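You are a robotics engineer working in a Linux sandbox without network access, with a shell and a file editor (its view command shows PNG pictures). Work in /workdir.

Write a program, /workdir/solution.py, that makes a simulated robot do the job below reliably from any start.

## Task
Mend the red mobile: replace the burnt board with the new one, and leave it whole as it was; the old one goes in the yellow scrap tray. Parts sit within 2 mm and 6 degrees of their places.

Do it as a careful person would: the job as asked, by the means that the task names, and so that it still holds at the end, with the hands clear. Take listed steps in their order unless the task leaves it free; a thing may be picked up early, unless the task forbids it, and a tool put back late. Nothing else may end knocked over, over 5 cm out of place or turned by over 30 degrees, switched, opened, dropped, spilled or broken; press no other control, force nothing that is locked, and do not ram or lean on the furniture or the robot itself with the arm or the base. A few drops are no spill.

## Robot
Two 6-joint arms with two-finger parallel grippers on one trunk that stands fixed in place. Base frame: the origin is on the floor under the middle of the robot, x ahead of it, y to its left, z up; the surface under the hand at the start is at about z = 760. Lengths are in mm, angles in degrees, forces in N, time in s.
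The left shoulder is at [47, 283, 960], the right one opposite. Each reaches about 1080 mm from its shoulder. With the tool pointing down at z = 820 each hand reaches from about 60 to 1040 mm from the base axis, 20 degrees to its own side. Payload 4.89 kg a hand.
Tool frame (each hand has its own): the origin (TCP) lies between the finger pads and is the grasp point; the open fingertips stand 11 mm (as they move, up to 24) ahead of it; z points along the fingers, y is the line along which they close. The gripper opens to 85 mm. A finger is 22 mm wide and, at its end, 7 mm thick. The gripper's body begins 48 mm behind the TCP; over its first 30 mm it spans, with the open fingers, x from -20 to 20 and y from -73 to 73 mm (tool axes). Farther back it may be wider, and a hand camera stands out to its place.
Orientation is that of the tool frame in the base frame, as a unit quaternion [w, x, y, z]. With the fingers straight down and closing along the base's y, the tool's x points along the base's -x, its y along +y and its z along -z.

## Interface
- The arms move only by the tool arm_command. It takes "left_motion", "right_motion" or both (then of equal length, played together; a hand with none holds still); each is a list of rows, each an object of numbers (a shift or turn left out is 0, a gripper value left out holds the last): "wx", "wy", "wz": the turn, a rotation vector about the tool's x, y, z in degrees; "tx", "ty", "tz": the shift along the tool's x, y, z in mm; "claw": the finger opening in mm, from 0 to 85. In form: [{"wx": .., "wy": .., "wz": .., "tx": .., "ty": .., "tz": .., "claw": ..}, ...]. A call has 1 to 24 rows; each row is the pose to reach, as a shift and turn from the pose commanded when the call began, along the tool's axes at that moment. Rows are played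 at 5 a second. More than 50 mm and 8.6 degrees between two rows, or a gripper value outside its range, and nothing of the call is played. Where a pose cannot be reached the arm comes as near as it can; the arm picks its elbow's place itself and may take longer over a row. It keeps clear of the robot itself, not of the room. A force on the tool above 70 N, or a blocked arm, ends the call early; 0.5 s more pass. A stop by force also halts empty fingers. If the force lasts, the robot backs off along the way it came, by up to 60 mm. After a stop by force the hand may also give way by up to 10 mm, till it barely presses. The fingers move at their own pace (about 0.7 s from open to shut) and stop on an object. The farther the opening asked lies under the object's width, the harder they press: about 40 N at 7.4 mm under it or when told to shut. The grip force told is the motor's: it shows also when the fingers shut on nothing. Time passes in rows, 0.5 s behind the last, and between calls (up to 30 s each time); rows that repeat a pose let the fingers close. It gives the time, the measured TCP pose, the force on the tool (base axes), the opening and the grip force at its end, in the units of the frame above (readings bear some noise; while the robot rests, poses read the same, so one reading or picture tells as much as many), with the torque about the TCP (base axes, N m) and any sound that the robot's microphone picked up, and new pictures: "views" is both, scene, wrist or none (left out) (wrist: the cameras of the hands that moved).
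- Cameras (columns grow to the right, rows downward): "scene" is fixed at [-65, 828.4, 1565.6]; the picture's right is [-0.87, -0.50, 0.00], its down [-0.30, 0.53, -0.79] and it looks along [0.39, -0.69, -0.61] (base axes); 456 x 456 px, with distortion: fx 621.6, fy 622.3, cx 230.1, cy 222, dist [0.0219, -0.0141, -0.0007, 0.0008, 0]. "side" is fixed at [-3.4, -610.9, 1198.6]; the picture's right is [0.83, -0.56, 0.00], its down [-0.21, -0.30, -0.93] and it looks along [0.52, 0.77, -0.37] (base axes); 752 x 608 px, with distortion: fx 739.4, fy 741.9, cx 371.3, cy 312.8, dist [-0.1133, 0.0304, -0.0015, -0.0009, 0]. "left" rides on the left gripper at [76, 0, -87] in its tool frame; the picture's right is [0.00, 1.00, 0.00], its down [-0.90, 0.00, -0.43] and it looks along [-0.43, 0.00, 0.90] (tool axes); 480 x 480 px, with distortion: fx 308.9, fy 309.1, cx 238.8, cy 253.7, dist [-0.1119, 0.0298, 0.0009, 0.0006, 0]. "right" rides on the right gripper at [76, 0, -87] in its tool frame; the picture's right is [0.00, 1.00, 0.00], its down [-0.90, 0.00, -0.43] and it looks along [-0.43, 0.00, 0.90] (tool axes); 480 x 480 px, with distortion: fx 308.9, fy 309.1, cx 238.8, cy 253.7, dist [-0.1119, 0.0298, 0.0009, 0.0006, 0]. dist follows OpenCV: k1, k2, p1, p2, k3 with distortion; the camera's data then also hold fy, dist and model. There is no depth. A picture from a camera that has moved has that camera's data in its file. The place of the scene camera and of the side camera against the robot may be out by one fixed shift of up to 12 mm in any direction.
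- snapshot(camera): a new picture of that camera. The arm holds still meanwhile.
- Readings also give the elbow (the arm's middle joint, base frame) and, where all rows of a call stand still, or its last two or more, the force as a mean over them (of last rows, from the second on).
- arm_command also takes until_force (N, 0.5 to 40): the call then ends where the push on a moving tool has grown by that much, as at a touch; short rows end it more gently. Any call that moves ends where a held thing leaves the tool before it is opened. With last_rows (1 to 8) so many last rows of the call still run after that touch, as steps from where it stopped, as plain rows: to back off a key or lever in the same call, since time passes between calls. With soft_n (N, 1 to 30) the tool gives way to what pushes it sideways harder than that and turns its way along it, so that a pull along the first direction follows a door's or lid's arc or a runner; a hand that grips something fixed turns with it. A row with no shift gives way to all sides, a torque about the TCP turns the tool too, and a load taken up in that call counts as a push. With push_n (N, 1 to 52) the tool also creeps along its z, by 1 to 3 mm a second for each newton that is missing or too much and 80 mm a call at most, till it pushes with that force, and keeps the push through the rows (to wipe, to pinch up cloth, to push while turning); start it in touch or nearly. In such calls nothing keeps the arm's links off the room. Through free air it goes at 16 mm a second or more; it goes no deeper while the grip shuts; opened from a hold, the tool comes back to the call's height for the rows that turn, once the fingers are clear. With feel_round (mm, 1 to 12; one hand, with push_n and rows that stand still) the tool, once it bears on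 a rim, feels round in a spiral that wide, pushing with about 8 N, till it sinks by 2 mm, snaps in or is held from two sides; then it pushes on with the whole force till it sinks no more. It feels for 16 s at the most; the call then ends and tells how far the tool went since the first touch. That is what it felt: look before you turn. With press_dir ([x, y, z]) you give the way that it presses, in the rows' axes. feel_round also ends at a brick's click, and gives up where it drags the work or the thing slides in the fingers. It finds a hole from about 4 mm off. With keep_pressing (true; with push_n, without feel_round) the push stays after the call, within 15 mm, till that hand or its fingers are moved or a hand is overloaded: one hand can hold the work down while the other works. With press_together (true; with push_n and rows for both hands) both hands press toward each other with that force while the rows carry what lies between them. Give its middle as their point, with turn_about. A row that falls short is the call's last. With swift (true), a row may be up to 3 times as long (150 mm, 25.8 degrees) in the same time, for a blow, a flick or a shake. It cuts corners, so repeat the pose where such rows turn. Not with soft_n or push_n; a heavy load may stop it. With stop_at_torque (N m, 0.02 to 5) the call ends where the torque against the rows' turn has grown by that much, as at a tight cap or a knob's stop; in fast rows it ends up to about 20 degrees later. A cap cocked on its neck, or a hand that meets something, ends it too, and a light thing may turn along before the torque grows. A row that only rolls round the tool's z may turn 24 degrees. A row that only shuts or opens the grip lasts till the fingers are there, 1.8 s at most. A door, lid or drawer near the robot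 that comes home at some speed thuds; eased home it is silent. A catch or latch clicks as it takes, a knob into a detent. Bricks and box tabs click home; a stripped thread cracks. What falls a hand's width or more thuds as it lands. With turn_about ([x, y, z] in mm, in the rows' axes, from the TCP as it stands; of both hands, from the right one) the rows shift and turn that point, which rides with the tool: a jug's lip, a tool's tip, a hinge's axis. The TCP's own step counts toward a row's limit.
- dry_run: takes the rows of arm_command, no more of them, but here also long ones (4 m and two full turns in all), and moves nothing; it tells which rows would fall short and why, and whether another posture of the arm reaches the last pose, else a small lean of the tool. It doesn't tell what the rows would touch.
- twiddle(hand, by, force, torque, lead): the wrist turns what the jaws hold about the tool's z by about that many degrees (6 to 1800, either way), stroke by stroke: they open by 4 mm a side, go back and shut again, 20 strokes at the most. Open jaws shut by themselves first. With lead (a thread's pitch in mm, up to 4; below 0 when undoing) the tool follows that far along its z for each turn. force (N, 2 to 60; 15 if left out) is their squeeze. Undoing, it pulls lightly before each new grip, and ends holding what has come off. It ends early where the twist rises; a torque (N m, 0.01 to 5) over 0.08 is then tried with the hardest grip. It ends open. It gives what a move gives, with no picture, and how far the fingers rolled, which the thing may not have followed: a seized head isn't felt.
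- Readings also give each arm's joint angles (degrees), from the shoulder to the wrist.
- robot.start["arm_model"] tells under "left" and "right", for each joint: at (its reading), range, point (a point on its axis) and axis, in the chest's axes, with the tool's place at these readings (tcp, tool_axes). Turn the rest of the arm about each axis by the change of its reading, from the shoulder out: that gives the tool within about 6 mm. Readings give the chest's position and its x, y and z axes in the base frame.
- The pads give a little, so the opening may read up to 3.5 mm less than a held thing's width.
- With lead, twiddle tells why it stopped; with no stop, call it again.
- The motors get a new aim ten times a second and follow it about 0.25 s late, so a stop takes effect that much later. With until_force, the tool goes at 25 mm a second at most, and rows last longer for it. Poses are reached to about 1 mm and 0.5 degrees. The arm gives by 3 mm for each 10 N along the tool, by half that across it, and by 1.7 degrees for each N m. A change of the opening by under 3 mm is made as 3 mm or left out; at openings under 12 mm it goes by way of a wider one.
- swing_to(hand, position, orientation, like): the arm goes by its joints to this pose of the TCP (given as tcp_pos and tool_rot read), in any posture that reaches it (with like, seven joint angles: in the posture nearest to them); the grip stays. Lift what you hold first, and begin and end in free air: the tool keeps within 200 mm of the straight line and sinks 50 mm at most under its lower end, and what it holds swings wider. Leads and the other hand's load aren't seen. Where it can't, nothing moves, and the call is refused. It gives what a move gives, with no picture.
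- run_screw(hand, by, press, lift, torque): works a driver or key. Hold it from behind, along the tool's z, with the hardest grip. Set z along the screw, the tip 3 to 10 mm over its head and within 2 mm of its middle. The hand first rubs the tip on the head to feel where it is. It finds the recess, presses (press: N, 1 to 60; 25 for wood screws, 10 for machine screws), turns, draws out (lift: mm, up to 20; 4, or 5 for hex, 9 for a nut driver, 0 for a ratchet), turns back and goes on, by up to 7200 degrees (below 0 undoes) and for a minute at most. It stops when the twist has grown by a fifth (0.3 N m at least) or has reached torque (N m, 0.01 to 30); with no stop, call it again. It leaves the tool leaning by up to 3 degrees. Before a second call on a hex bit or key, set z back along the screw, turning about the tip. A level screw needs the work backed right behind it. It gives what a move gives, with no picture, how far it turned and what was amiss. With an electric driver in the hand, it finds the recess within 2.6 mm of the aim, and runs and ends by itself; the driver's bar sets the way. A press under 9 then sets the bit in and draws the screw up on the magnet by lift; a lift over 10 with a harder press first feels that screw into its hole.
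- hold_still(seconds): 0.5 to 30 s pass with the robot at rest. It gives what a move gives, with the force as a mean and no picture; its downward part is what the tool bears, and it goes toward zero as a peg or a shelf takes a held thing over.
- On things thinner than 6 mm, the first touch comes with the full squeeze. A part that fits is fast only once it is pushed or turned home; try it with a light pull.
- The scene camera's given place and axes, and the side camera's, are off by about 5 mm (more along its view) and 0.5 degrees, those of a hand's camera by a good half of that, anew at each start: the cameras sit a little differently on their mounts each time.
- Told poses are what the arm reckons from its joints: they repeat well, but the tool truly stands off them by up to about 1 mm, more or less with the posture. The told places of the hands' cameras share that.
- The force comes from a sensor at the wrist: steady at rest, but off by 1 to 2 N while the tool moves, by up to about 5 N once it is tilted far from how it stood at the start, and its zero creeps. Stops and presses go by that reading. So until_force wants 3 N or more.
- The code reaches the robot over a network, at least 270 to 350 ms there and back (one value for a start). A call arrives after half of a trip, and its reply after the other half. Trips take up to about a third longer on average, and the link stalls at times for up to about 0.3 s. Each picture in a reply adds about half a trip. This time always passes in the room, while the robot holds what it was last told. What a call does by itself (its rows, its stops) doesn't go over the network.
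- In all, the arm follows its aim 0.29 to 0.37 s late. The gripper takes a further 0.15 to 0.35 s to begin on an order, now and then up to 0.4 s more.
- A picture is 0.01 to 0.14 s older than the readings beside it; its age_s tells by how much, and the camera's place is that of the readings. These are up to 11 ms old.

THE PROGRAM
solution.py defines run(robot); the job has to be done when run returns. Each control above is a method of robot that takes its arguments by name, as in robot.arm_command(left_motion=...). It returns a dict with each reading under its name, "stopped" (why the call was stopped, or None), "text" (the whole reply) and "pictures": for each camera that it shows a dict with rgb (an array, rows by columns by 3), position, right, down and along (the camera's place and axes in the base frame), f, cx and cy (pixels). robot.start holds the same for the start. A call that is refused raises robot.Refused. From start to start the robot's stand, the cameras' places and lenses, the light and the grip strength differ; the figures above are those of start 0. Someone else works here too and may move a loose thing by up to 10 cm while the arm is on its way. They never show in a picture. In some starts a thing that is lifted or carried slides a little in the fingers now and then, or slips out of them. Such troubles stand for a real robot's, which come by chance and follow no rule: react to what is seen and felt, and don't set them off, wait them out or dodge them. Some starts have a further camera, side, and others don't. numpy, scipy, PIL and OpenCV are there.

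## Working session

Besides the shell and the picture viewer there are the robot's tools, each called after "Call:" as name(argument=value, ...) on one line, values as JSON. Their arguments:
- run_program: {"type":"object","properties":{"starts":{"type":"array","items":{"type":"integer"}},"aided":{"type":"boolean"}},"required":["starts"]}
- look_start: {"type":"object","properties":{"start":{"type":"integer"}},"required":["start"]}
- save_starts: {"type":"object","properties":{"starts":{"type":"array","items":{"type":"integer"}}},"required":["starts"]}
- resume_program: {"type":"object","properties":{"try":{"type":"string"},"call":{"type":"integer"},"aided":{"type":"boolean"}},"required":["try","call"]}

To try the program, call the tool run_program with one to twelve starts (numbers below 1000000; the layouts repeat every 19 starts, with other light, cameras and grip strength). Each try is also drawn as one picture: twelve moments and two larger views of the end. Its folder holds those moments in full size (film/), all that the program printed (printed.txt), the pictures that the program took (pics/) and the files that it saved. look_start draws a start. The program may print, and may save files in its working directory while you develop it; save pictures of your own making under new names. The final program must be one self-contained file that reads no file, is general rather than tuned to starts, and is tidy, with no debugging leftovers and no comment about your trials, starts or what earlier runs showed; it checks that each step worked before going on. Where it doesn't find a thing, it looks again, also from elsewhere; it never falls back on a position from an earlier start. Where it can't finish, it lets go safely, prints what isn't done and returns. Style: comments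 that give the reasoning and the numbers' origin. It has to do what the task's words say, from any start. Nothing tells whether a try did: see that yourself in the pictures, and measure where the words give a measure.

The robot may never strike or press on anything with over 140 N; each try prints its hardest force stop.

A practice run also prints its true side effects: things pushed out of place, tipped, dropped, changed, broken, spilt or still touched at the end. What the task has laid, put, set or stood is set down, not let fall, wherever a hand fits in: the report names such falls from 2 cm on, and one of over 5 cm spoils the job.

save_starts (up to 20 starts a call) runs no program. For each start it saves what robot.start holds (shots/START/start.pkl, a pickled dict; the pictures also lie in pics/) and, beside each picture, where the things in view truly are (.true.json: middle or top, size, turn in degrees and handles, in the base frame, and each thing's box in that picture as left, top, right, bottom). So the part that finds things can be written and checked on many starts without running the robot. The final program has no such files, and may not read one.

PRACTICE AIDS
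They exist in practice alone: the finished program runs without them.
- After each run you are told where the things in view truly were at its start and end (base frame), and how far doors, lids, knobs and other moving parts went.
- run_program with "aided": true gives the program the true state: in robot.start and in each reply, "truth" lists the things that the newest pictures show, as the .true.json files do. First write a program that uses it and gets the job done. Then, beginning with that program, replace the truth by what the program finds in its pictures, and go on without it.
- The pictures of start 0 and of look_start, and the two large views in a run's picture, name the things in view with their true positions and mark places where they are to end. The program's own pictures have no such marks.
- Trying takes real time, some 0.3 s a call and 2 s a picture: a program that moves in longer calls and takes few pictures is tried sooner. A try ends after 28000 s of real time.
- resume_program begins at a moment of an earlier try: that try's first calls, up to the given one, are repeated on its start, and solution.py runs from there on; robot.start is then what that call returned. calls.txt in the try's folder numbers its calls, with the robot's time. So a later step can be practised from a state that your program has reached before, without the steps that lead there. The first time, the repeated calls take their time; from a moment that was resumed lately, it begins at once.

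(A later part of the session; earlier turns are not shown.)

Call:
run_program(starts=[137,139,141,142,143], aided=true)

```text
start 137: the program ran to its end; ended at 949 s after 549 calls; force stops 0; side effects: none; picture: runs/034_start137/film.png
truly, at the start (base frame, mm): new board middle [465.0, 165.0, 777.0], turned -90.0 degrees; keypad shell middle [455.0, -10.0, 787.0], turned -90.0 degrees; battery cover middle [455.0, -10.0, 792.0], turned -90.0 degrees; yellow scrap tray top [445.0, -215.0, 770.0], turned -90.0 degrees; leaflet middle [645.0, 30.0, 893.0], turned -90.0 degrees; suction cup middle [650.0, 290.0, 781.0], turned 90.0 degrees; phone holder middle [455.0, -17.0, 775.0], turned -90.0 degrees; job board middle [405.0, -10.0, 766.0], turned -90.0 degrees; scrap tray middle [445.0, -215.0, 775.0], turned -90.0 degrees; precision screwdriver middle [786.0, -228.0, 770.0], turned 60.0 degrees; cleaning brush middle [812.0, -267.0, 772.0], turned 63.0 degrees; screwdriver swivel cap middle [816.0, -175.0, 770.0], turned to -0.0 degrees (shut 0.0, open 360.0); sim card middle [780.0, -405.0, 762.0], turned 92.0 degrees; sim card middle [780.0, -426.0, 762.0], turned -177.0 degrees; inner frame middle [834.0, -108.0, 766.0], turned -1.0 degrees; volume key middle [762.0, -458.0, 763.0], turned 67.0 degrees
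truly, at the end (base frame, mm): new board middle [455.0, -22.0, 790.0], turned -90.0 degrees; keypad shell middle [455.0, -10.0, 787.0], turned -90.0 degrees; battery cover middle [455.0, -10.0, 792.0], turned -90.0 degrees; burnt board middle [446.0, -216.0, 774.0], turned -90.0 degrees; yellow scrap tray top [445.0, -215.0, 770.0], turned -90.0 degrees; scrap tray middle [445.0, -215.0, 775.0], turned -90.0 degrees; phone holder middle [455.0, -18.0, 775.0], turned -90.0 degrees; job board middle [405.0, -10.0, 766.0], turned -90.0 degrees; leaflet middle [645.0, 30.0, 893.0], turned -90.0 degrees; picture frame strut middle [475.0, -676.0, 798.0], turned to 0.0 degrees (shut -88.0, open 0.0); picture frame middle [553.0, -676.0, 818.0], turned 90.0 degrees; precision screwdriver middle [786.0, -228.0, 770.0], turned 60.0 degrees; screwdriver swivel cap middle [816.0, -175.0, 770.0], turned to -0.0 degrees (shut 0.0, open 360.0); cleaning brush middle [812.0, -267.0, 772.0], turned 63.0 degrees; inner frame middle [834.0, -108.0, 766.0], turned -1.0 degrees; back cover middle [839.0, -105.0, 761.0], turned 0.0 degrees
truly, parts that move: screwdriver swivel cap turns from 0 (shut) to 360 (open) degrees: -0 at the start, -0 to -0 on the way, -0 at the end; picture frame strut turns from -88 (shut) to 0 (open) degrees: 0 at the start, 0 to 0 on the way, 0 at the end
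Trouble: the cover has moved.
Trouble: the aerial clip has moved.
Trouble: the battery has moved.
Trouble: the burnt board has moved.
Trouble: the new board has moved.
Trouble: the mobile has moved.
Trouble: stopped in row 8 (left hand): the held thing left the tool; the commanded pose is now the measured one.
Trouble: the battery has moved.
Trouble: stopped in row 6 (left hand): the held thing left the tool; the commanded pose is now the measured one.
Trouble: the mobile has moved.
Trouble: the cover has moved.
Trouble: the mobile has moved.
The mobile is mended.
calls 549 time 948.7 pics 166

start 139: the program ran to its end; ended at 755 s after 417 calls; force stops 0; side effects: none; picture: runs/034_start139/film.png
truly, at the start (base frame, mm): new board middle [515.0, 115.0, 777.0], turned -90.0 degrees; keypad shell middle [505.0, -60.0, 787.0], turned -90.0 degrees; battery cover middle [505.0, -60.0, 792.0], turned -90.0 degrees; yellow scrap tray top [495.0, -265.0, 770.0], turned -90.0 degrees; leaflet middle [695.0, -20.0, 893.0], turned -90.0 degrees; phone holder middle [505.0, -67.0, 775.0], turned -90.0 degrees; suction cup middle [700.0, 240.0, 781.0], turned 90.0 degrees; job board middle [455.0, -60.0, 766.0], turned -90.0 degrees; scrap tray middle [495.0, -265.0, 775.0], turned -90.0 degrees; picture frame middle [603.0, -726.0, 818.0], turned 90.0 degrees; sim card middle [830.0, -455.0, 762.0], turned 92.0 degrees; sim card middle [830.0, -476.0, 762.0], turned -177.0 degrees; sim tray middle [837.0, -499.0, 765.0], turned 95.0 degrees; picture frame strut middle [525.0, -726.0, 798.0], turned to 0.0 degrees (shut -88.0, open 0.0); cleaning brush middle [862.0, -317.0, 772.0], turned 63.0 degrees; precision screwdriver middle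 [836.0, -278.0, 770.0], turned 60.0 degrees
truly, at the end (base frame, mm): new board middle [505.0, -72.0, 790.0], turned -90.0 degrees; keypad shell middle [505.0, -60.0, 787.0], turned -90.0 degrees; battery cover middle [505.0, -60.0, 792.0], turned -90.0 degrees; burnt board middle [489.0, -280.0, 774.0], turned -90.0 degrees; yellow scrap tray top [495.0, -265.0, 770.0], turned -90.0 degrees; scrap tray middle [495.0, -265.0, 775.0], turned -90.0 degrees; phone holder middle [505.0, -68.0, 775.0], turned -90.0 degrees; job board middle [455.0, -60.0, 766.0], turned -90.0 degrees; leaflet middle [695.0, -20.0, 893.0], turned -90.0 degrees; cleaning brush middle [862.0, -317.0, 772.0], turned 63.0 degrees; inner frame middle [884.0, -158.0, 766.0], turned -1.0 degrees; sim card middle [830.0, -476.0, 762.0], turned -177.0 degrees
truly, parts that move: picture frame strut turns from -88 (shut) to 0 (open) degrees: 0 at the start, 0 to 0 on the way, 0 at the end
Trouble: the mobile has moved.
Trouble: the aerial clip has moved.
Trouble: the new board has moved.
Trouble: the battery has moved.
Trouble: the mobile has moved.
Trouble: stopped in row 8 (left hand): the held thing left the tool; the commanded pose is now the measured one.
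The mobile is mended.
calls 417 time 754.2 pics 117

start 141: the program ran to its end; ended at 791 s after 445 calls; force stops 0; side effects: none; picture: runs/034_start141/film.png
truly, at the start (base frame, mm): new board middle [415.0, 165.0, 777.0], turned -90.0 degrees; keypad shell middle [405.0, -10.0, 787.0], turned -90.0 degrees; battery cover middle [405.0, -10.0, 792.0], turned -90.0 degrees; yellow scrap tray top [395.0, -215.0, 770.0], turned -90.0 degrees; leaflet middle [595.0, 30.0, 893.0], turned -90.0 degrees; precision screwdriver middle [736.0, -228.0, 770.0], turned 60.0 degrees; suction cup middle [600.0, 290.0, 781.0], turned 90.0 degrees; cleaning brush middle [762.0, -267.0, 772.0], turned 63.0 degrees; screwdriver swivel cap middle [766.0, -175.0, 770.0], turned to -0.0 degrees (shut 0.0, open 360.0); inner frame middle [784.0, -108.0, 766.0], turned -1.0 degrees; pry tool middle [824.0, -210.0, 763.0], turned 54.0 degrees; sim card middle [730.0, -405.0, 762.0], turned 92.0 degrees; back cover middle [789.0, -105.0, 761.0], turned 0.0 degrees; repair mat middle [825.0, -325.0, 762.0], turned 90.0 degrees; sim card middle [730.0, -426.0, 762.0], turned -177.0 degrees; fingerprint sensor middle [761.0, -420.0, 763.0], turned 86.0 degrees
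truly, at the end (base frame, mm): new board middle [405.0, -22.0, 790.0], turned -90.0 degrees; keypad shell middle [405.0, -10.0, 787.0], turned -90.0 degrees; battery cover middle [405.0, -10.0, 792.0], turned -90.0 degrees; burnt board middle [394.0, -216.0, 774.0], turned -90.0 degrees; yellow scrap tray top [395.0, -215.0, 770.0], turned -90.0 degrees; scrap tray middle [395.0, -215.0, 775.0], turned -90.0 degrees; phone holder middle [405.0, -17.0, 775.0], turned -90.0 degrees; job board middle [355.0, -10.0, 766.0], turned -90.0 degrees; leaflet middle [595.0, 30.0, 893.0], turned -90.0 degrees; precision screwdriver middle [736.0, -228.0, 770.0], turned 60.0 degrees; screwdriver swivel cap middle [766.0, -175.0, 770.0], turned to -0.0 degrees (shut 0.0, open 360.0); cleaning brush middle [762.0, -267.0, 772.0], turned 63.0 degrees; picture frame strut middle [425.0, -676.0, 798.0], turned to 0.0 degrees (shut -88.0, open 0.0); inner frame middle [784.0, -108.0, 766.0], turned -1.0 degrees; back cover middle [789.0, -105.0, 761.0], turned 0.0 degrees; picture frame middle [503.0, -676.0, 818.0], turned 90.0 degrees
truly, parts that move: screwdriver swivel cap turns from 0 (shut) to 360 (open) degrees: -0 at the start, -0 to -0 on the way, -0 at the end; picture frame strut turns from -88 (shut) to 0 (open) degrees: 0 at the start, 0 to 0 on the way, 0 at the end
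Trouble: the mobile has moved.
Trouble: the cover has moved.
Trouble: the burnt board has moved.
Trouble: the new board has moved.
Trouble: the mobile has moved.
Trouble: the mobile has moved.
Trouble: the mobile has moved.
Trouble: the cover has moved.
The mobile is mended.
calls 445 time 790.7 pics 130

start 142: the program ran to its end; ended at 867 s after 458 calls; force stops 0; side effects: none; picture: runs/034_start142/film.png
truly, at the start (base frame, mm): new board middle [465.0, 165.0, 777.0], turned -90.0 degrees; keypad shell middle [455.0, -10.0, 787.0], turned -90.0 degrees; battery cover middle [455.0, -10.0, 792.0], turned -90.0 degrees; yellow scrap tray top [445.0, -215.0, 770.0], turned -90.0 degrees; suction cup middle [650.0, 290.0, 781.0], turned 90.0 degrees; sim card middle [780.0, -405.0, 762.0], turned 92.0 degrees; sim card middle [780.0, -426.0, 762.0], turned -177.0 degrees; cleaning brush middle [812.0, -267.0, 772.0], turned 63.0 degrees; volume key middle [763.0, -457.0, 763.0], turned 67.0 degrees; sim tray middle [787.0, -448.0, 765.0], turned 95.0 degrees; fingerprint sensor middle [811.0, -419.0, 763.0], turned 86.0 degrees; leaflet middle [645.0, 30.0, 893.0], turned -90.0 degrees; precision screwdriver middle [786.0, -227.0, 770.0], turned 61.0 degrees; repair mat middle [875.0, -325.0, 762.0], turned 90.0 degrees; speaker cover middle [847.0, -450.0, 763.0], turned 76.0 degrees; screwdriver swivel cap middle [816.0, -175.0, 770.0], turned to -0.0 degrees (shut 0.0, open 360.0)
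truly, at the end (base frame, mm): new board middle [455.0, -22.0, 790.0], turned -90.0 degrees; small battery middle [455.0, -29.0, 791.0], turned -90.0 degrees; keypad shell middle [455.0, -10.0, 787.0], turned -90.0 degrees; aerial clip middle [455.0, 8.0, 793.0], turned -90.0 degrees; battery cover middle [345.0, -95.0, 772.0], turned 0.0 degrees; burnt board middle [445.0, -216.0, 774.0], turned -90.0 degrees; yellow scrap tray top [445.0, -215.0, 770.0], turned -90.0 degrees; scrap tray middle [445.0, -215.0, 775.0], turned -90.0 degrees; job board middle [405.0, -10.0, 766.0], turned -90.0 degrees; phone holder middle [455.0, -17.0, 775.0], turned -90.0 degrees; leaflet middle [645.0, 30.0, 893.0], turned -90.0 degrees
truly, parts that move: screwdriver swivel cap turns from 0 (shut) to 360 (open) degrees: -0 at the start, -0 to -0 on the way, -0 at the end
Trouble: the mobile has moved.
Trouble: the aerial clip has moved.
Trouble: the new board has moved.
Trouble: the battery has moved.
Trouble: the aerial clip has moved.
Trouble: the mobile has moved.
Trouble: the cover has moved.
Trouble: the cover isn't to be seen.
Trouble: the cover isn't to be seen.
Trouble: the cover isn't to be seen.
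Trouble: the cover isn't to be seen.
Trouble: the cover isn't to be seen.
Not done: put in the cover, see that the burnt board is still in the tray.
calls 458 time 866.5 pics 154

start 143: the program ran to its end; ended at 736 s after 422 calls; force stops 0; side effects: none; picture: runs/034_start143/film.png
truly, at the start (base frame, mm): new board middle [515.0, 115.0, 777.0], turned -90.0 degrees; keypad shell middle [505.0, -60.0, 787.0], turned -90.0 degrees; battery cover middle [505.0, -60.0, 792.0], turned -90.0 degrees; yellow scrap tray top [495.0, -265.0, 770.0], turned -90.0 degrees; leaflet middle [695.0, -20.0, 893.0], turned -90.0 degrees; suction cup middle [700.0, 240.0, 781.0], turned 90.0 degrees; phone holder middle [505.0, -67.0, 775.0], turned -90.0 degrees; scrap tray middle [495.0, -265.0, 775.0], turned -90.0 degrees; job board middle [455.0, -60.0, 766.0], turned -90.0 degrees; sim card middle [830.0, -455.0, 762.0], turned 92.0 degrees; sim card middle [830.0, -476.0, 762.0], turned -177.0 degrees; cleaning brush middle [862.0, -317.0, 772.0], turned 63.0 degrees; precision screwdriver middle [836.0, -277.0, 770.0], turned 61.0 degrees; sim tray middle [837.0, -498.0, 765.0], turned 95.0 degrees; screwdriver swivel cap middle [866.0, -225.0, 770.0], turned to -0.0 degrees (shut 0.0, open 360.0); repair mat middle [925.0, -375.0, 762.0], turned 90.0 degrees
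truly, at the end (base frame, mm): new board middle [505.0, -72.0, 790.0], turned -90.0 degrees; keypad shell middle [505.0, -60.0, 787.0], turned -90.0 degrees; battery cover middle [505.0, -60.0, 792.0], turned -90.0 degrees; burnt board middle [495.0, -266.0, 774.0], turned -90.0 degrees; yellow scrap tray top [495.0, -265.0, 770.0], turned -90.0 degrees; scrap tray middle [495.0, -265.0, 775.0], turned -90.0 degrees; phone holder middle [505.0, -67.0, 775.0], turned -90.0 degrees; job board middle [455.0, -60.0, 766.0], turned -90.0 degrees; leaflet middle [695.0, -20.0, 893.0], turned -90.0 degrees; precision screwdriver middle [836.0, -277.0, 770.0], turned 61.0 degrees; cleaning brush middle [862.0, -317.0, 772.0], turned 63.0 degrees; sim card middle [830.0, -455.0, 762.0], turned 92.0 degrees
truly, parts that move: screwdriver swivel cap turns from 0 (shut) to 360 (open) degrees: -0 at the start, -0 to -0 on the way, -0 at the end; picture frame strut turns from -88 (shut) to 0 (open) degrees: 0 at the start, 0 to 0 on the way, 0 at the end
Trouble: the mobile has moved.
Trouble: the cover has moved.
Trouble: the aerial clip has moved.
Trouble: the burnt board has moved.
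Trouble: the new board has moved.
Trouble: the battery has moved.
Trouble: the cover has moved.
Trouble: the mobile has moved.
The mobile is mended.
calls 422 time 735.0 pics 127
```

```bash
cd /workdir; grep -n "SHAKE ('lying', 'cover')" -A40 runs/034_start142/trace.txt | grep -v "fit n" | sed -E 's/ +/ /g' | cut -d- -f2- | cut -c1-150 | head -32
```

```text
71 -70 yaw 11
349 647.1 . {'until_force': 3.0} [274.4, -164.2, 789.6] F [-0.1, -0.1, 0.9] op 57.2 g 0.0 
350 647.1 TROUBLE take the cover has moved
350 647.1 > let_go ()
351 649.5 . {} [274.4, -164.2, 789.6] F [-0.1, -0.1, 0.9] op 67.1 g 0.2 
352 651.8 > put_in (cover)
352 651.8 > view_phone (0)
356 658.4 < view_phone = (v105 v106)
356 658.4 > pick (cover)
356 658.4 > take (cover G(47 2.6 x0 y0))
356 658.4 > locate (cover)
360 665.7 < measure (cover (v107 v108) [274.2 -164.2 765.8 y100.8 t0.0]) = None
360 665.7 > search (cover [274.2 -164.2 765.8 y100.8 t0.0])
362 671.2 < spot (v109 cover 100.82 (0 8 16 24)) = (0.18 [266.9 -108.6 773.7 y100.8 t0.0])
364 675.1 < spot (v110 cover 100.82 (0 8 16 24)) = (0.18 [274.3 -106.9 773.7 y100.8 t0.0])
366 679.0 < spot (v111 cover 100.82 (0 8 16 24)) = (0.18 [266.8 -108.4 773.7 y100.8 t0.0])
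368 683.0 < spot (v112 cover 100.82 (0 8 16 24)) = (0.18 [266.8 -108.4 773.7 y100.8 t0.0])
370 686.8 < spot (v113 cover 100.82 (0 8 16 24)) = (0.18 [266.8 -108.4 773.7 y100.8 t0.0])
372 690.7 < spot (v114 cover 100.82 (0 8 16 24)) = (0.18 [266.8 -108.4 773.7 y100.8 t0.0])
372 690.7 TROUBLE search the cover isn't to be seen
372 690.7 > let_go ()
373 694.7 . {} [282.9, -174.5, 866.1] F [0.0, 0.2, -0.1] op 85.1 g 0.1 
373 694.7 > put_in (cover)
373 694.7 > view_phone (0)
377 700.4 < view_phone = (v115 v116)
377 700.4 > pick (cover)
377 700.4 > take (cover G(47 2.6 x0 y0))
377 700.4 > locate (cover)
381 707.7 < measure (cover (v117 v118) [274.2 -164.2 765.8 y100.8 t0.0]) = None
381 707.7 > search (cover [274.2 -164.2 765.8 y100.8 t0.0])
383 713.7 < spot (v119 cover 100.82 (0 8 16 24)) = (0.19 [266.5 -106.2 773.7 y100.8 t0.0])
385 717.7 < spot (v120 cover 100.82 (0 8 16 24)) = (0.18 [267.1 -106.6 773.7 y100.8 t0.0])
```

```bash
cd /workdir; cat dev/build.sh; wc -l dev/p1.py dev/p2.py dev/p3.py; cat dev/p2.py
```

```text
cd /workdir/dev
cat p1.py p2.py p3.py > core.py
if [ "$1" = final ]; then cp core.py ../solution.py; else cat core.py trace.py | sed "s/^_INJECT = {}/_INJECT = dict($1)/" > ../solution.py; fi
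python3 -m py_compile ../solution.py; python3 -m pyflakes core.py 2>/dev/null; wc -l core.py
  419 dev/p1.py
  104 dev/p2.py
  470 dev/p3.py
  993 total


# ----------------------------------------------------------------------------------- moving

class Trouble(Exception):
    """A step didn't work out; it may work when it is begun anew."""


class OutOfReach(Trouble):
    """The arm has come as near to a pose as it can."""


CAMERA_PLACE, CAMERA_AXIS = np.array([76, 0, -87]), np.array([-0.43, 0, 0.90])


def viewpoint(T, distance, lean=0):
    """The tool pose from which the camera looks at the origin of T."""
    return T @ OVER @ turn(y=-lean) @ shift(*-(CAMERA_PLACE + distance * CAMERA_AXIS))


class Hand:
    """Moves one arm to poses in the base frame."""

    def __init__(self, robot, side):
        self.robot, self.side, self.reply = robot, side, robot.start
        # Rows count from the commanded pose, which isn't told: aim follows it, and is drawn
        # toward the readings by a running mean, as these scatter about it by some 0.3 mm.
        self.aim, self.readings = self.tool, 1
        self.sounds = []

    def read(self, name):
        return self.reply[f"{self.side}_{name}"]

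    @property
    def tool(self):
        w, x, y, z = self.read("tool_rot")
        return pose(self.read("tcp_pos"), Rotation.from_quat([x, y, z, w]).as_matrix())

    def play(self, changes, opening=None, **options):
        """Play one call's rows.  Tells whether they ended at a touch."""
        rows = [dict(zip(("tx", "ty", "tz", "wx", "wy", "wz"), map(float, change))) for change in changes]
        if opening is not None:
            rows = [dict(row, claw=float(opening)) for row in rows]
        try:
            self.reply = self.robot.arm_command(**{f"{self.side}_motion": rows}, **options)
        except self.robot.Refused as refusal:
            raise Trouble(f"the robot refuses a move ({refusal})") from refusal
        self.sounds += [self.reply["heard"]] if "heard" in self.reply else []
        stop = self.reply["stopped"]
        if stop or "push_n" in options:
            # The commanded pose is now the measured one, but for the arm's give of 0.3 mm a newton.
            self.aim, self.readings = self.tool @ shift(z=0.3 * options.get("push_n", 0)), 0
        else:
            self.aim, self.readings = self.aim @ step(changes[-1]), min(self.readings + 1, 4)
            self.aim = self.aim @ step(steps(inv(self.aim) @ self.tool) / self.readings)
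        if stop and "as much as was asked" not in stop:
            raise Trouble(stop)
        if "out of reach" in self.reply["text"]:
            self.readings = 0
            raise OutOfReach("a pose is out of the arm's reach")
        return bool(stop)

    def move(self, target, pace=30, opening=None, **options):
        """Go straight to the target in rows of pace mm and 7 degrees at most, and come to rest."""
        while True:
            change = steps(inv(self.aim) @ target)
            count = max(1, math.ceil(max(norm(change[:3]) / pace, norm(change[3:]) / 7)))
            rows = [change * min(1, k / count) for k in range(1, min(count + 1, 24) + 1)]
            touched = self.play(rows, opening, **options)
            if touched or count < 24:
                return touched

    def rise(self, height):
        if self.aim[2, 3] < height - 1:
            self.move(shift(z=height - self.aim[2, 3]) @ self.aim, pace=10)

    def travel(self, target, height, pace=30, opening=None):
        """Go to the target, at least at the given height on the way across."""
        self.rise(height)
        self.move(shift(z=max(0, height - target[2, 3])) @ target, pace, opening)
        if target[2, 3] < height:
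            self.move(target, 10)

    def feel(self, target, pace=0.8):
        """Go toward the target until something is touched.  3 N is the least that the wrist
        tells from motion; at 0.8 mm a row the stop's delay adds about as much again."""
        return self.move(target, pace, until_force=3)

    def grip(self, opening):
        self.play([np.zeros(6)], opening)
        return self.read("opening")

    def press(self, force, rows=8):
        """Push along the fingers, giving way sideways so that the work can centre itself."""
        self.play(np.zeros((rows, 6)), push_n=force, soft_n=3)

    def wiggle(self):
        """Press lightly and circle out to 2.2 mm.  A part that rests on its pocket's rim drops
        in on the way; from then on the hand yields at 2 N, too little to shift the holder."""
        k = np.arange(22)
        radius, angle = 0.6 + 1.6 * np.minimum(1, k / 14), k * 2 * math.pi / 7
        rows = np.zeros((24, 6))
        rows[:22, :2] = np.c_[radius * np.cos(angle), radius * np.sin(angle)]
        self.play(rows, push_n=4, soft_n=2)
```

```bash
cd /workdir; cat dev/p3.py
```

```text
# ---------------------------------------------------------------------------------- the job

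TABLE_Z, MAT_THICKNESS, TRAY_FLOOR = 760, 6, 4
CLEAR = 64              # TCP over the mat at which the fingertips pass over everything on it
FINGER_GAP = 5          # between each open finger and the part
LOOK = 160              # from the camera to what it measures: 2 pixels a millimetre
SURVEY = 170            # TCP over the mat when searching: the picture spans the mat's depth
# Where the parts wait, in the holder's frame; none is carried over another.  A part that slips
# out sideways over the holder's 16 mm step may roll onto its back, while lengthwise it only
# comes to lean there, so each is turned to cross that step lengthwise.
WAITING = {COVER: flat(-112, -85, 0, 90), BATTERY: flat(-100, -10, 0, 90), CLIP: flat(-90, 45, 0, 0)}
# The corners of the gripper's body and of its camera, which come low when the tool leans.
HAND_CORNERS = [(0, -73, -48), (0, 73, -48), (95, 0, -72)]
TRIES = 6


def off_mat(plan):
    """The handicap for each place in a search: none on the mat, some on the table within 10 cm
    of it, and a full one behind it, where the leaflet shows pictures of the parts."""
    bare = cv2.erode(plan.colours["mat"].astype(np.uint8), np.ones((3, 3)))
    count, labels, stats, _ = cv2.connectedComponentsWithStats(bare)
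    mat = np.zeros(bare.shape, np.uint8)
    if count > 1:
        largest = labels == 1 + stats[1:, cv2.CC_STAT_AREA].argmax()
        cv2.fillConvexPoly(mat, cv2.convexHull(cv2.findNonZero(largest.astype(np.uint8))), 1)
    cells = round(100 / plan.CELL)
    near = cv2.dilate(mat, np.ones((2 * cells, cells)), anchor=(0, cells))
    return np.select([mat > 0, near > 0], [0, 0.2], 1)


def corners(part, T):
    x, y, _ = part.size
    return apply(T, [(x, y, 0), (-x, y, 0), (-x, -y, 0), (x, -y, 0)])


class Repair:
    def __init__(self, robot):
        self.robot, self.hand = robot, Hand(robot, "left")
        self.mount, self.gain = np.eye(4), np.ones(3)       # corrections of the camera
        self.level = TABLE_Z + MAT_THICKNESS                # the mat's top, as the arm reckons
        self.phone = self.home = None                       # the holder now, and where it first stood
        self.inside = [BURNT_BOARD, BATTERY, CLIP, COVER]   # in their seats, from the bottom up
        self.lying = {}                                     # where the other things were last seen
        self.held = self.grip = self.in_hand = self.taken_from = None

    # ---- what is known

    def seat(self, part):
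        return self.phone @ shift(0, *part.seat)

    def where(self, thing):
        if thing is self.held:
            return self.hand.tool @ self.in_hand
        return self.seat(thing) if thing in self.inside else self.lying.get(thing)

    def phone_model(self):
        return CLOSED_PHONE if COVER in self.inside else PHONE

    def screens(self, thing, height):
        """The parts that may hide a thing whose underside is at this height."""
        others = [*self.inside, *self.lying, *([self.held] if self.held else [])]
        return [other.box(self.where(other)) for other in others
                if other not in (thing, TRAY) and self.where(other)[2, 3] > height + 1]

    def phone_screens(self):
        closed = COVER in self.inside
        return ([COVER.box(self.seat(COVER) @ shift(z=-1), -1)] if closed else
                self.screens(PHONE, self.level) + [(self.phone, *SHELL_BOX)])

    # ---- looking

    def look(self):
        picture = self.robot.snapshot(camera="left")["pictures"]["left"]
        return View(picture, self.hand.tool, self.hand.read("opening"), self.mount, self.gain)

    def look_from(self, tool):
        with suppress(OutOfReach):
            self.hand.travel(tool, self.level + CLEAR, opening=85)
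        return self.look()

    def look_twice(self, T, top):
        """Two views 60 mm apart, for depth.  The wrist keeps its posture between them, so that
        the arm's own error is the same in both."""
        middle = flat(*T[:2, 3], max(T[2, 3] + top, self.level + 8), yaw_of(T))
        sides = sorted((shift(x=-30), shift(x=30)), key=lambda s: norm((middle @ s - self.hand.aim)[:2, 3]))
        return [self.look_from(viewpoint(middle @ side, LOOK)) for side in sides]

    def survey(self, x, y):
        """A wide view with the point x, y in its middle."""
        return self.look_from(flat(x, y, self.level + SURVEY, yaw_of(self.home)) @ shift(y=30) @ OVER)

    def spot(self, view, thing, usual_yaw, rests):
        """The best match for a thing in a view as (score, pose), lying at one of these heights."""
        matches = []
        for rest in rests:
            z = self.level + rest + 0.7 * thing.size[2]
            eye, along = view.camera[:3, 3], view.camera[:3, 2]
            plan = Plan(view, eye + along * (z - eye[2]) / along[2], 0.9 * (eye[2] - z), z)
            score, x, y, yaw = plan.match(thing, off_mat(plan), usual_yaw)
            matches.append((score, flat(x, y, self.level + rest, yaw)))
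        return max(matches, key=lambda match: match[0])

    def search(self, thing, last):
        """Find a thing: first where it was last seen, then all along the mat."""
        lookouts = [self.home @ shift(-50, y) for y in (0, 130, -130, 250, -250)]
        lookouts.sort(key=lambda T: norm((T - last)[:2, 3]))
        # A part may have fallen onto the holder or the mobile.
        rests = (0, 8, 16, 24) if thing.grips else (0,)
        best = (0, None)
        for lookout in [last] + lookouts:
            best = max(best, self.spot(self.survey(*lookout[:2, 3]), thing, yaw_of(last), rests),
                       key=lambda match: match[0])
            if best[0] > SURE_MATCH:
                break
        if best[0] < GOOD_MATCH:
            raise Trouble(f"the {thing.name} isn't to be seen")
        return best[1]

    def check_phone(self, views):
        """Measure the mobile anew, since the holder slides easily.  Tells whether it is there."""
        T, share = fit(self.phone_model().edges, views, self.phone, (3, 3, 0.1, 0.05, 0.05, 2), self.phone_screens())
        if share > GOOD_FIT:
            self.phone = flat(*T[:2, 3], self.level, yaw_of(T))
        return share > GOOD_FIT

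    def view_phone(self, y):
        """Two views of the mobile about the point y of its axis, wherever it has got to."""
        for _ in range(3):
            views = self.look_twice(self.phone @ shift(0, y, 20), 6)
            if self.check_phone(views):
                return views
            self.phone = self.search(self.phone_model(), self.phone)
        raise Trouble("the mobile can't be measured")

    def measure(self, part, views, guess):
        """The pose of a part near the guess, or None.  A part that lies level within what the
        views can tell is taken to lie level, and on the mat if it is as near to that."""
        screens = self.screens(part, guess[2, 3])
        T, share = fit(part.edges, views, guess, (2.5, 2.5, 3, 4, 4, 3), screens)
        if share < SURE_FIT:
            # A part that has fallen lies anywhere from the mat up to the mobile's top, and it may
            # lean lengthwise or across.  The best of so many fits has to be clearly better.
            leans = [turn()] + [lean for a in (13, -13, 27, -27) for lean in (turn(x=a), turn(y=1.3 * a))]
            guesses = [flat(*guess[:2, 3], self.level + z, yaw_of(guess)) @ lean for z in (2, 13, 24) for lean in leans]
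            fits = [fit(part.edges, views, other, (4, 4, 5, 6, 7, 4), screens) for other in guesses]
            T, share = max([(T, share)] + [(other, its - 0.05) for other, its in fits], key=lambda found: found[1])
        if share < GOOD_FIT:
            return None
        heights = corners(part, T)[:, 2]
        if np.ptp(heights) > 2:
            return T
        z = self.level if abs(heights.mean() - self.level) < 1.5 else heights.mean()
        return fit(part.edges, views, flat(*T[:2, 3], z, yaw_of(T)), (1, 1, 0.05, 0.05, 0.05, 1), screens)[0]

    def is_seated(self, part, proud=0):
        """Look whether a part lies in its pocket, or proud mm above that at most.  A pocket's
        rim would lift it by 1.5 mm or more."""
        views = self.view_phone(part.seat[0])
        # Depth from two views errs by up to 1 mm, but alike for all that they show.
        holder, _ = fit(self.phone_model().edges, views, self.phone, (1, 1, 2, 0.05, 0.05, 1), self.phone_screens())
        seat = holder @ shift(0, *part.seat)
        T, share = fit(part.edges, views, seat, (2.5, 2.5, 3, 4, 4, 3), self.screens(part, seat[2, 3]))
        miss = corners(part, T) - corners(part, seat)
        return share > GOOD_FIT and norm(miss[:, :2], axis=1).max() < 2 and miss[:, 2].max() < 1.5 + proud

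    def locate(self, part):
        """Measure where a part lies now, and search for it if it has gone from there."""
        if part in self.inside:
            if self.is_seated(part):
                return self.seat(part)
            self.inside.remove(part)
            self.lying[part] = self.seat(part)
        for _ in range(3):
            guess = self.lying[part]
            T = self.measure(part, self.look_twice(guess, part.size[2]), guess)
            self.lying[part] = self.search(part, guess) if T is None else T
            if T is not None:
                return T
        raise Trouble(f"the {part.name} can't be measured")

    def is_in_tray(self, part):
        T = self.locate(part)
        tray = self.lying[TRAY] = self.search(TRAY, self.lying[TRAY])
        # On the tray's wall, a corner would be at the wall's full height.
        return (abs(apply(inv(tray), corners(part, T))) < np.subtract(TRAY.size, (0, 0, 6))).all()

    def free_place(self, part, wish):
        """A bare piece of mat for a part and the fingers beside it, as near the wish as may be."""
        wish = flat(*wish[:2, 3], self.level, yaw_of(wish))
        plan = Plan(self.survey(*wish[:2, 3]), wish[:2, 3], 200, self.level)
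        # The spare rails have the mat's colour, but they throw shadows.
        brightness = plan.light.sum(-1)
        bare = plan.colours["mat"] & (brightness > 0.6 * cv2.morphologyEx(brightness, cv2.MORPH_CLOSE, np.ones((9, 9))))
        offsets = sorted(((x, y) for x in range(-150, 151, 6) for y in range(-150, 151, 6)), key=norm)
        for frame in (wish, flat(*wish[:3, 3], yaw_of(self.home))):
            taken = apply(inv(frame), plan.points[~bare])[:, :2]
            for x, y in offsets:
                # An open finger needs 12 mm; the rest is for what a search can't see exactly.
                if not (abs(taken - (x, y)) < (part.size[0] + 20, part.size[1] + 6)).all(1).any():
                    return frame @ shift(x, y)
        raise Trouble(f"there is no room for the {part.name}")

    # ---- getting ready

    def find_phone(self):
        """Find the mobile, and balance the camera's colours on the mat that it lies on."""
        for x, y in ((400, 60), (400, 260), (400, -140), (300, 60), (500, 60)):
            # From 1085 mm the fingers pass over the leaflet's top edge.
            self.hand.travel(shift(x, y, TABLE_Z + 240) @ OVER, 1085 if self.hand.aim[0, 3] > 520 else 0, opening=85)
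            view = self.look()
            # The mat is one of the commonest colours in the picture: try them in turn.
            raw = view.light / np.float32(self.gain)
            cv2.setRNGSeed(0)
            _, labels, centres = cv2.kmeans(np.log(raw[::4, ::4].reshape(-1, 3) + 1), 6, None,
                                            (cv2.TERM_CRITERIA_MAX_ITER, 20, 0), 2, cv2.KMEANS_PP_CENTERS)
            for common in np.argsort(-np.bincount(labels.ravel()))[:4]:
                view.light = raw * linear(MAT_RGB) / np.exp(centres[common])
                score, T = self.spot(view, CLOSED_PHONE, 0, (0,))
                if score > GOOD_MATCH:
                    self.phone = T
                    beside = apply(T, [(x, y, 0) for x in range(-120, -59, 5) for y in range(-150, 151, 5)])
                    view.light = raw
                    self.gain = linear(MAT_RGB) / np.median(view.sample(view.project(beside)), 0)
                    return
        raise Trouble("the red mobile isn't to be seen")

    def calibrate(self):
        """The camera sits a few millimetres off its told place.  Views of the mobile from all
        round show by how much, and a touch on its cover gives the height."""
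        self.find_phone()
        top = self.seat(COVER) @ shift(z=COVER.size[2])
        guesses = [self.phone @ shift(x, y) for x in (0, -8, 8) for y in (0, -8, 8)]
        seen = []
        for x, yaw, lean in ((0, 100, 0), (0, 50, 0), (-30, 0, 0), (30, 0, 0), (0, 0, 20)):
            view = self.look_from(viewpoint(top @ shift(x=x) @ turn(z=yaw), LOOK, lean))
            T, share = best_fit(CLOSED_PHONE.edges, [view], guesses, (5, 5, 5, 0.5, 0.5, 2), self.phone_screens())
            if share < GOOD_FIT:
                raise Trouble("the mobile has moved")
            seen.append(Edges(view, CLOSED_PHONE.edges, T, [COVER.box(T @ shift(0, *COVER.seat) @ shift(z=-1), -1)], 1.5))

        def solve(level, doubt):
            def residuals(v):
                misses = [(e.travel(flat(*v[:4]), e.view.told @ step(v[4:])) - e.offset)[e.found] for e in seen]
                return np.concatenate(misses + [v[4:] / (3, 3, 3, 0.2, 0.2, 0.2), [(v[2] - level) / doubt]])
            result = least_squares(residuals, np.r_[self.phone[:3, 3], yaw_of(self.phone), np.zeros(6)])
            if np.median(abs(result.fun)) > 0.8:
                raise Trouble("the mobile has moved")
            self.phone, self.level, self.mount = flat(*result.x[:4]), result.x[2], step(result.x[4:])

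        solve(self.level, 10)
        level = self.probe(COVER) - COVER.seat[1] - COVER.size[2]
        if abs(level - self.level) > 3:
            raise Trouble("the cover isn't felt where it is seen")
        solve(level, 0.01)
        self.home = self.phone

    def probe(self, part):
        """Set the shut fingertips on a seated part; gives the height of its top."""
        top = self.seat(part) @ shift(z=part.size[2] + finger_reach(0)) @ OVER
        self.hand.travel(shift(z=7) @ top, self.level + CLEAR, opening=0)
        if not self.hand.feel(shift(z=-4) @ top):
            raise Trouble(f"the {part.name} isn't felt where it is seen")
        return self.hand.tool[2, 3] - finger_reach(0)

    def get_ready(self):
        # The right arm isn't needed: it waits beside its own shoulder, out of the left's way.
        idle = Hand(self.robot, "right")
        idle.travel(pose((340, -540, 1100), idle.aim[:3, :3]), 1100, pace=40)
        self.calibrate()

    def gather(self):
        """See that the new board and the tray are at hand before the mobile is opened."""
        self.lying[NEW_BOARD] = self.search(NEW_BOARD, self.home @ shift(-20, 150))
        self.lying[TRAY] = self.search(TRAY, self.home @ shift(-20, -150))

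    # ---- handling

    def last_look(self, part, T):
        """Where a part lies between the open fingers: someone may have moved it meanwhile."""
        now, share = fit(part.edges, [self.look()], T, (1.5, 1.5, 0.1, 0.1, 0.1, 1.5), self.screens(part, T[2, 3]))
        if share < GOOD_FIT - 0.1 or norm((now - T)[:3, 3]) > 2.5:
            raise Trouble(f"the {part.name} has moved")
        return now

    def take(self, part, grip):
        """Lift a part with this grip.  Tells whether the fingers could get hold of it."""
        T, hand = self.locate(part), self.hand
        tool, wide = grip.tool(T), grip.width + 2 * FINGER_GAP
        if tilt_of(T) > grip.lean or apply(tool, HAND_CORNERS)[:, 2].min() < self.level + 22:
            return False
        hand.travel(tool @ shift(z=-part.size[2] - 3), self.level + CLEAR + tilt_of(T), opening=wide)
        hand.feel(tool, pace=1.5)
        now = self.last_look(part, T) if grip is part.grips[0] else T
        # 8 mm under the width gives the full squeeze; the pads give by up to 3.5 mm.
        stopped_short = (inv(tool) @ hand.tool)[2, 3] < -1.2
        if stopped_short or not -3.5 < hand.grip(grip.width - 8) - grip.width < 2.5:
            hand.grip(wide)
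            hand.move(hand.aim @ shift(z=-10), pace=5)
            return False
        self.held, self.grip, self.in_hand, self.taken_from = part, grip, inv(hand.tool) @ now, T
        self.lying.pop(part, None)
        if part in self.inside:
            self.inside.remove(part)
        # Slowly until it is out of its pocket or snap fit.
        hand.move(shift(z=8) @ hand.aim, pace=1.5)
        self.hover(T, yaw_of(T))
        return True

    def pick(self, part):
        """Lift a part with its working grip.  If that won't do, first set it out in the open."""
        if self.take(part, part.grips[0]):
            return
        if part in self.lying:
            place = self.free_place(part, self.lying[part])
            if any(self.take(part, grip) for grip in part.grips[1:]):
                self.set_down(place)
        if not self.take(part, part.grips[0]):
            raise Trouble(f"the fingers get no hold of the {part.name}")

    def check_grip(self):
        if self.hand.read("opening") < self.grip.width - 4:
            raise Trouble(f"the {self.held.name} has slipped out")

    def carry(self, T):
        """Bring the held part to the pose T, keeping low."""
        tool = T @ inv(self.in_hand)
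        self.hand.travel(tool, self.level + self.held.carry + (tool - T)[2, 3], pace=15)
        self.check_grip()

    def hover(self, T, yaw):
        """Hold the part level, at this yaw, at the carrying height over T."""
        self.carry(flat(*T[:2, 3], self.level + self.held.carry, yaw))

    def check_hold(self, view):
        """Measure how the part lies in the fingers: it may have slid or tipped.  The flat pads
        keep it centred and square, and only the clip is small enough to roll between them."""
        part = self.held
        edges, roll = (part.edges, 0.3) if part.marks is None else (part.marks, 3)
        T, share = fit(edges, [view], self.where(part), (0.6, 2, 2, 4, roll, 1))
        if share < GOOD_FIT - 0.1:
            raise Trouble(f"the {part.name} lies askew in the fingers")
        self.in_hand = inv(view.tool) @ T

    def release(self):
        part, hand = self.held, self.hand
        self.lying[part], self.held = self.where(part), None
        hand.grip(self.grip.width + 2 * FINGER_GAP)
        hand.move(shift(z=15) @ hand.aim, pace=5)

    def set_down(self, T):
        """Lower the held part onto what is under T and let go of it there."""
        self.carry(shift(z=9) @ T)
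        if not self.hand.feel(shift(z=-8) @ T @ inv(self.in_hand)):
            raise Trouble(f"nothing bears the {self.held.name}")
        self.check_grip()
        self.release()

    def let_go(self):
        """Put a held part back where it came from, open the fingers and lift the hand clear."""
        part, hand = self.held, self.hand
        if part:
            try:
                self.check_grip()
                self.set_down(self.taken_from)
            except Trouble:
                self.lying[part], self.held = self.where(part), None
        hand.grip(min(85, hand.read("opening") + 2 * FINGER_GAP))
        hand.rise(self.level + CLEAR)
        if part:
            self.locate(part)

    # ---- the steps

    def lay_aside(self, part):
        # A part that has slipped out onto the mat may as well wait there.
        if part in self.lying and self.locate(part)[2, 3] < self.level + 1:
            return
        place = self.free_place(part, self.home @ WAITING[part])
        self.pick(part)
        self.hover(self.where(part), yaw_of(place))
        self.set_down(place)

    def scrap(self, part):
        if part in self.lying and self.is_in_tray(part):
            return
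        tray = self.lying[TRAY] = self.search(TRAY, self.lying[TRAY])
        place = flat(*tray[:2, 3], self.level + TRAY_FLOOR, yaw_of(self.home))
        self.pick(part)
        self.hover(place, yaw_of(place))
        view = self.look()
        round_it = apply(place, [(x, y, 0) for x in (-36, -28, 28, 36) for y in range(-50, 51, 5)]
                         + [(x, y, 0) for x in range(-20, 21, 5) for y in (-52, 52)])
        yellow = colour_maps(view.sample(view.project(round_it)))["yellow"].ravel()
        if yellow[view.shows(round_it, [part.box(self.where(part), 4)])].mean() < 0.85:
            raise Trouble("the scrap tray has moved")
        self.set_down(place)
        if not self.is_in_tray(part):
            raise Trouble(f"the {part.name} isn't in the scrap tray")

    def put_in(self, part):
        hand = self.hand
        self.view_phone(part.seat[0])
        self.pick(part)
        self.hover(self.seat(part), yaw_of(self.where(part)))
        # Part and mobile are measured in one picture, so the camera's own errors cancel.
        for height in (part.carry - part.seat[1], 7):
            self.carry(shift(z=height) @ self.seat(part))
            view = self.look()
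            self.check_hold(view)
            if not self.check_phone([view]):
                raise Trouble("the mobile has moved")
        hand.sounds.clear()
        home = self.seat(part) @ inv(self.in_hand)
        hand.move(shift(z=6) @ home, pace=5)
        if not hand.feel(shift(z=-5) @ home):
            raise Trouble(f"the {part.name} meets nothing")
        hand.wiggle()
        if part.snap_push:
            # The pads hold a push about as large as their squeeze.
            self.snap(min(part.snap_push, 0.9 * hand.read("gripper_force")))
        else:
            hand.press(1.5, rows=3)
        self.check_grip()
        self.release()
        # Where the grip was too weak for that, the fingertips press it home from above.
        if part.snap_push and not self.snapped() and self.is_seated(part, proud=2):
            self.probe(part)
            self.snap(part.snap_push)
        if (part.snap_push and not self.snapped()) or not self.is_seated(part):
            raise Trouble(f"the {part.name} isn't home")
        del self.lying[part]
        self.inside.append(part)

    def snapped(self):
        return bool(self.hand.sounds) and "snap" in self.hand.sounds[-1]

    def snap(self, limit):
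        """Press ever harder until it is heard to snap home, then ease off."""
        for force in np.linspace(limit / 3, limit, 4):
            if not self.snapped():
                self.hand.press(force)
        self.hand.press(1.5)

    def attempt(self, action, *things):
        """Do a step, beginning it anew after trouble.  Tells whether it got done."""
        for _ in range(TRIES):
            try:
                action(*things)
                return True
            except Trouble as trouble:
                print(f"Trouble: {trouble}.")
            with suppress(Trouble):
                self.let_go()
        return False


def run(robot):
    repair = Repair(robot)
    plan = [("find the mobile", repair.get_ready), ("find the new board and the tray", repair.gather)]
    plan += [(f"take off the {part.name}", repair.lay_aside, part) for part in (COVER, CLIP, BATTERY)]
    plan += [("scrap the burnt board", repair.scrap, BURNT_BOARD)]
    plan += [(f"put in the {part.name}", repair.put_in, part) for part in (NEW_BOARD, BATTERY, CLIP, COVER)]
    plan += [("see that the burnt board is still in the tray", repair.scrap, BURNT_BOARD)]
    while plan and repair.attempt(*plan[0][1:]):
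        plan.pop(0)
    with suppress(Trouble):
        repair.hand.rise(repair.level + SURVEY)
    print("Not done: " + ", ".join(title for title, *_ in plan) + "." if plan else "The mobile is mended.")
```

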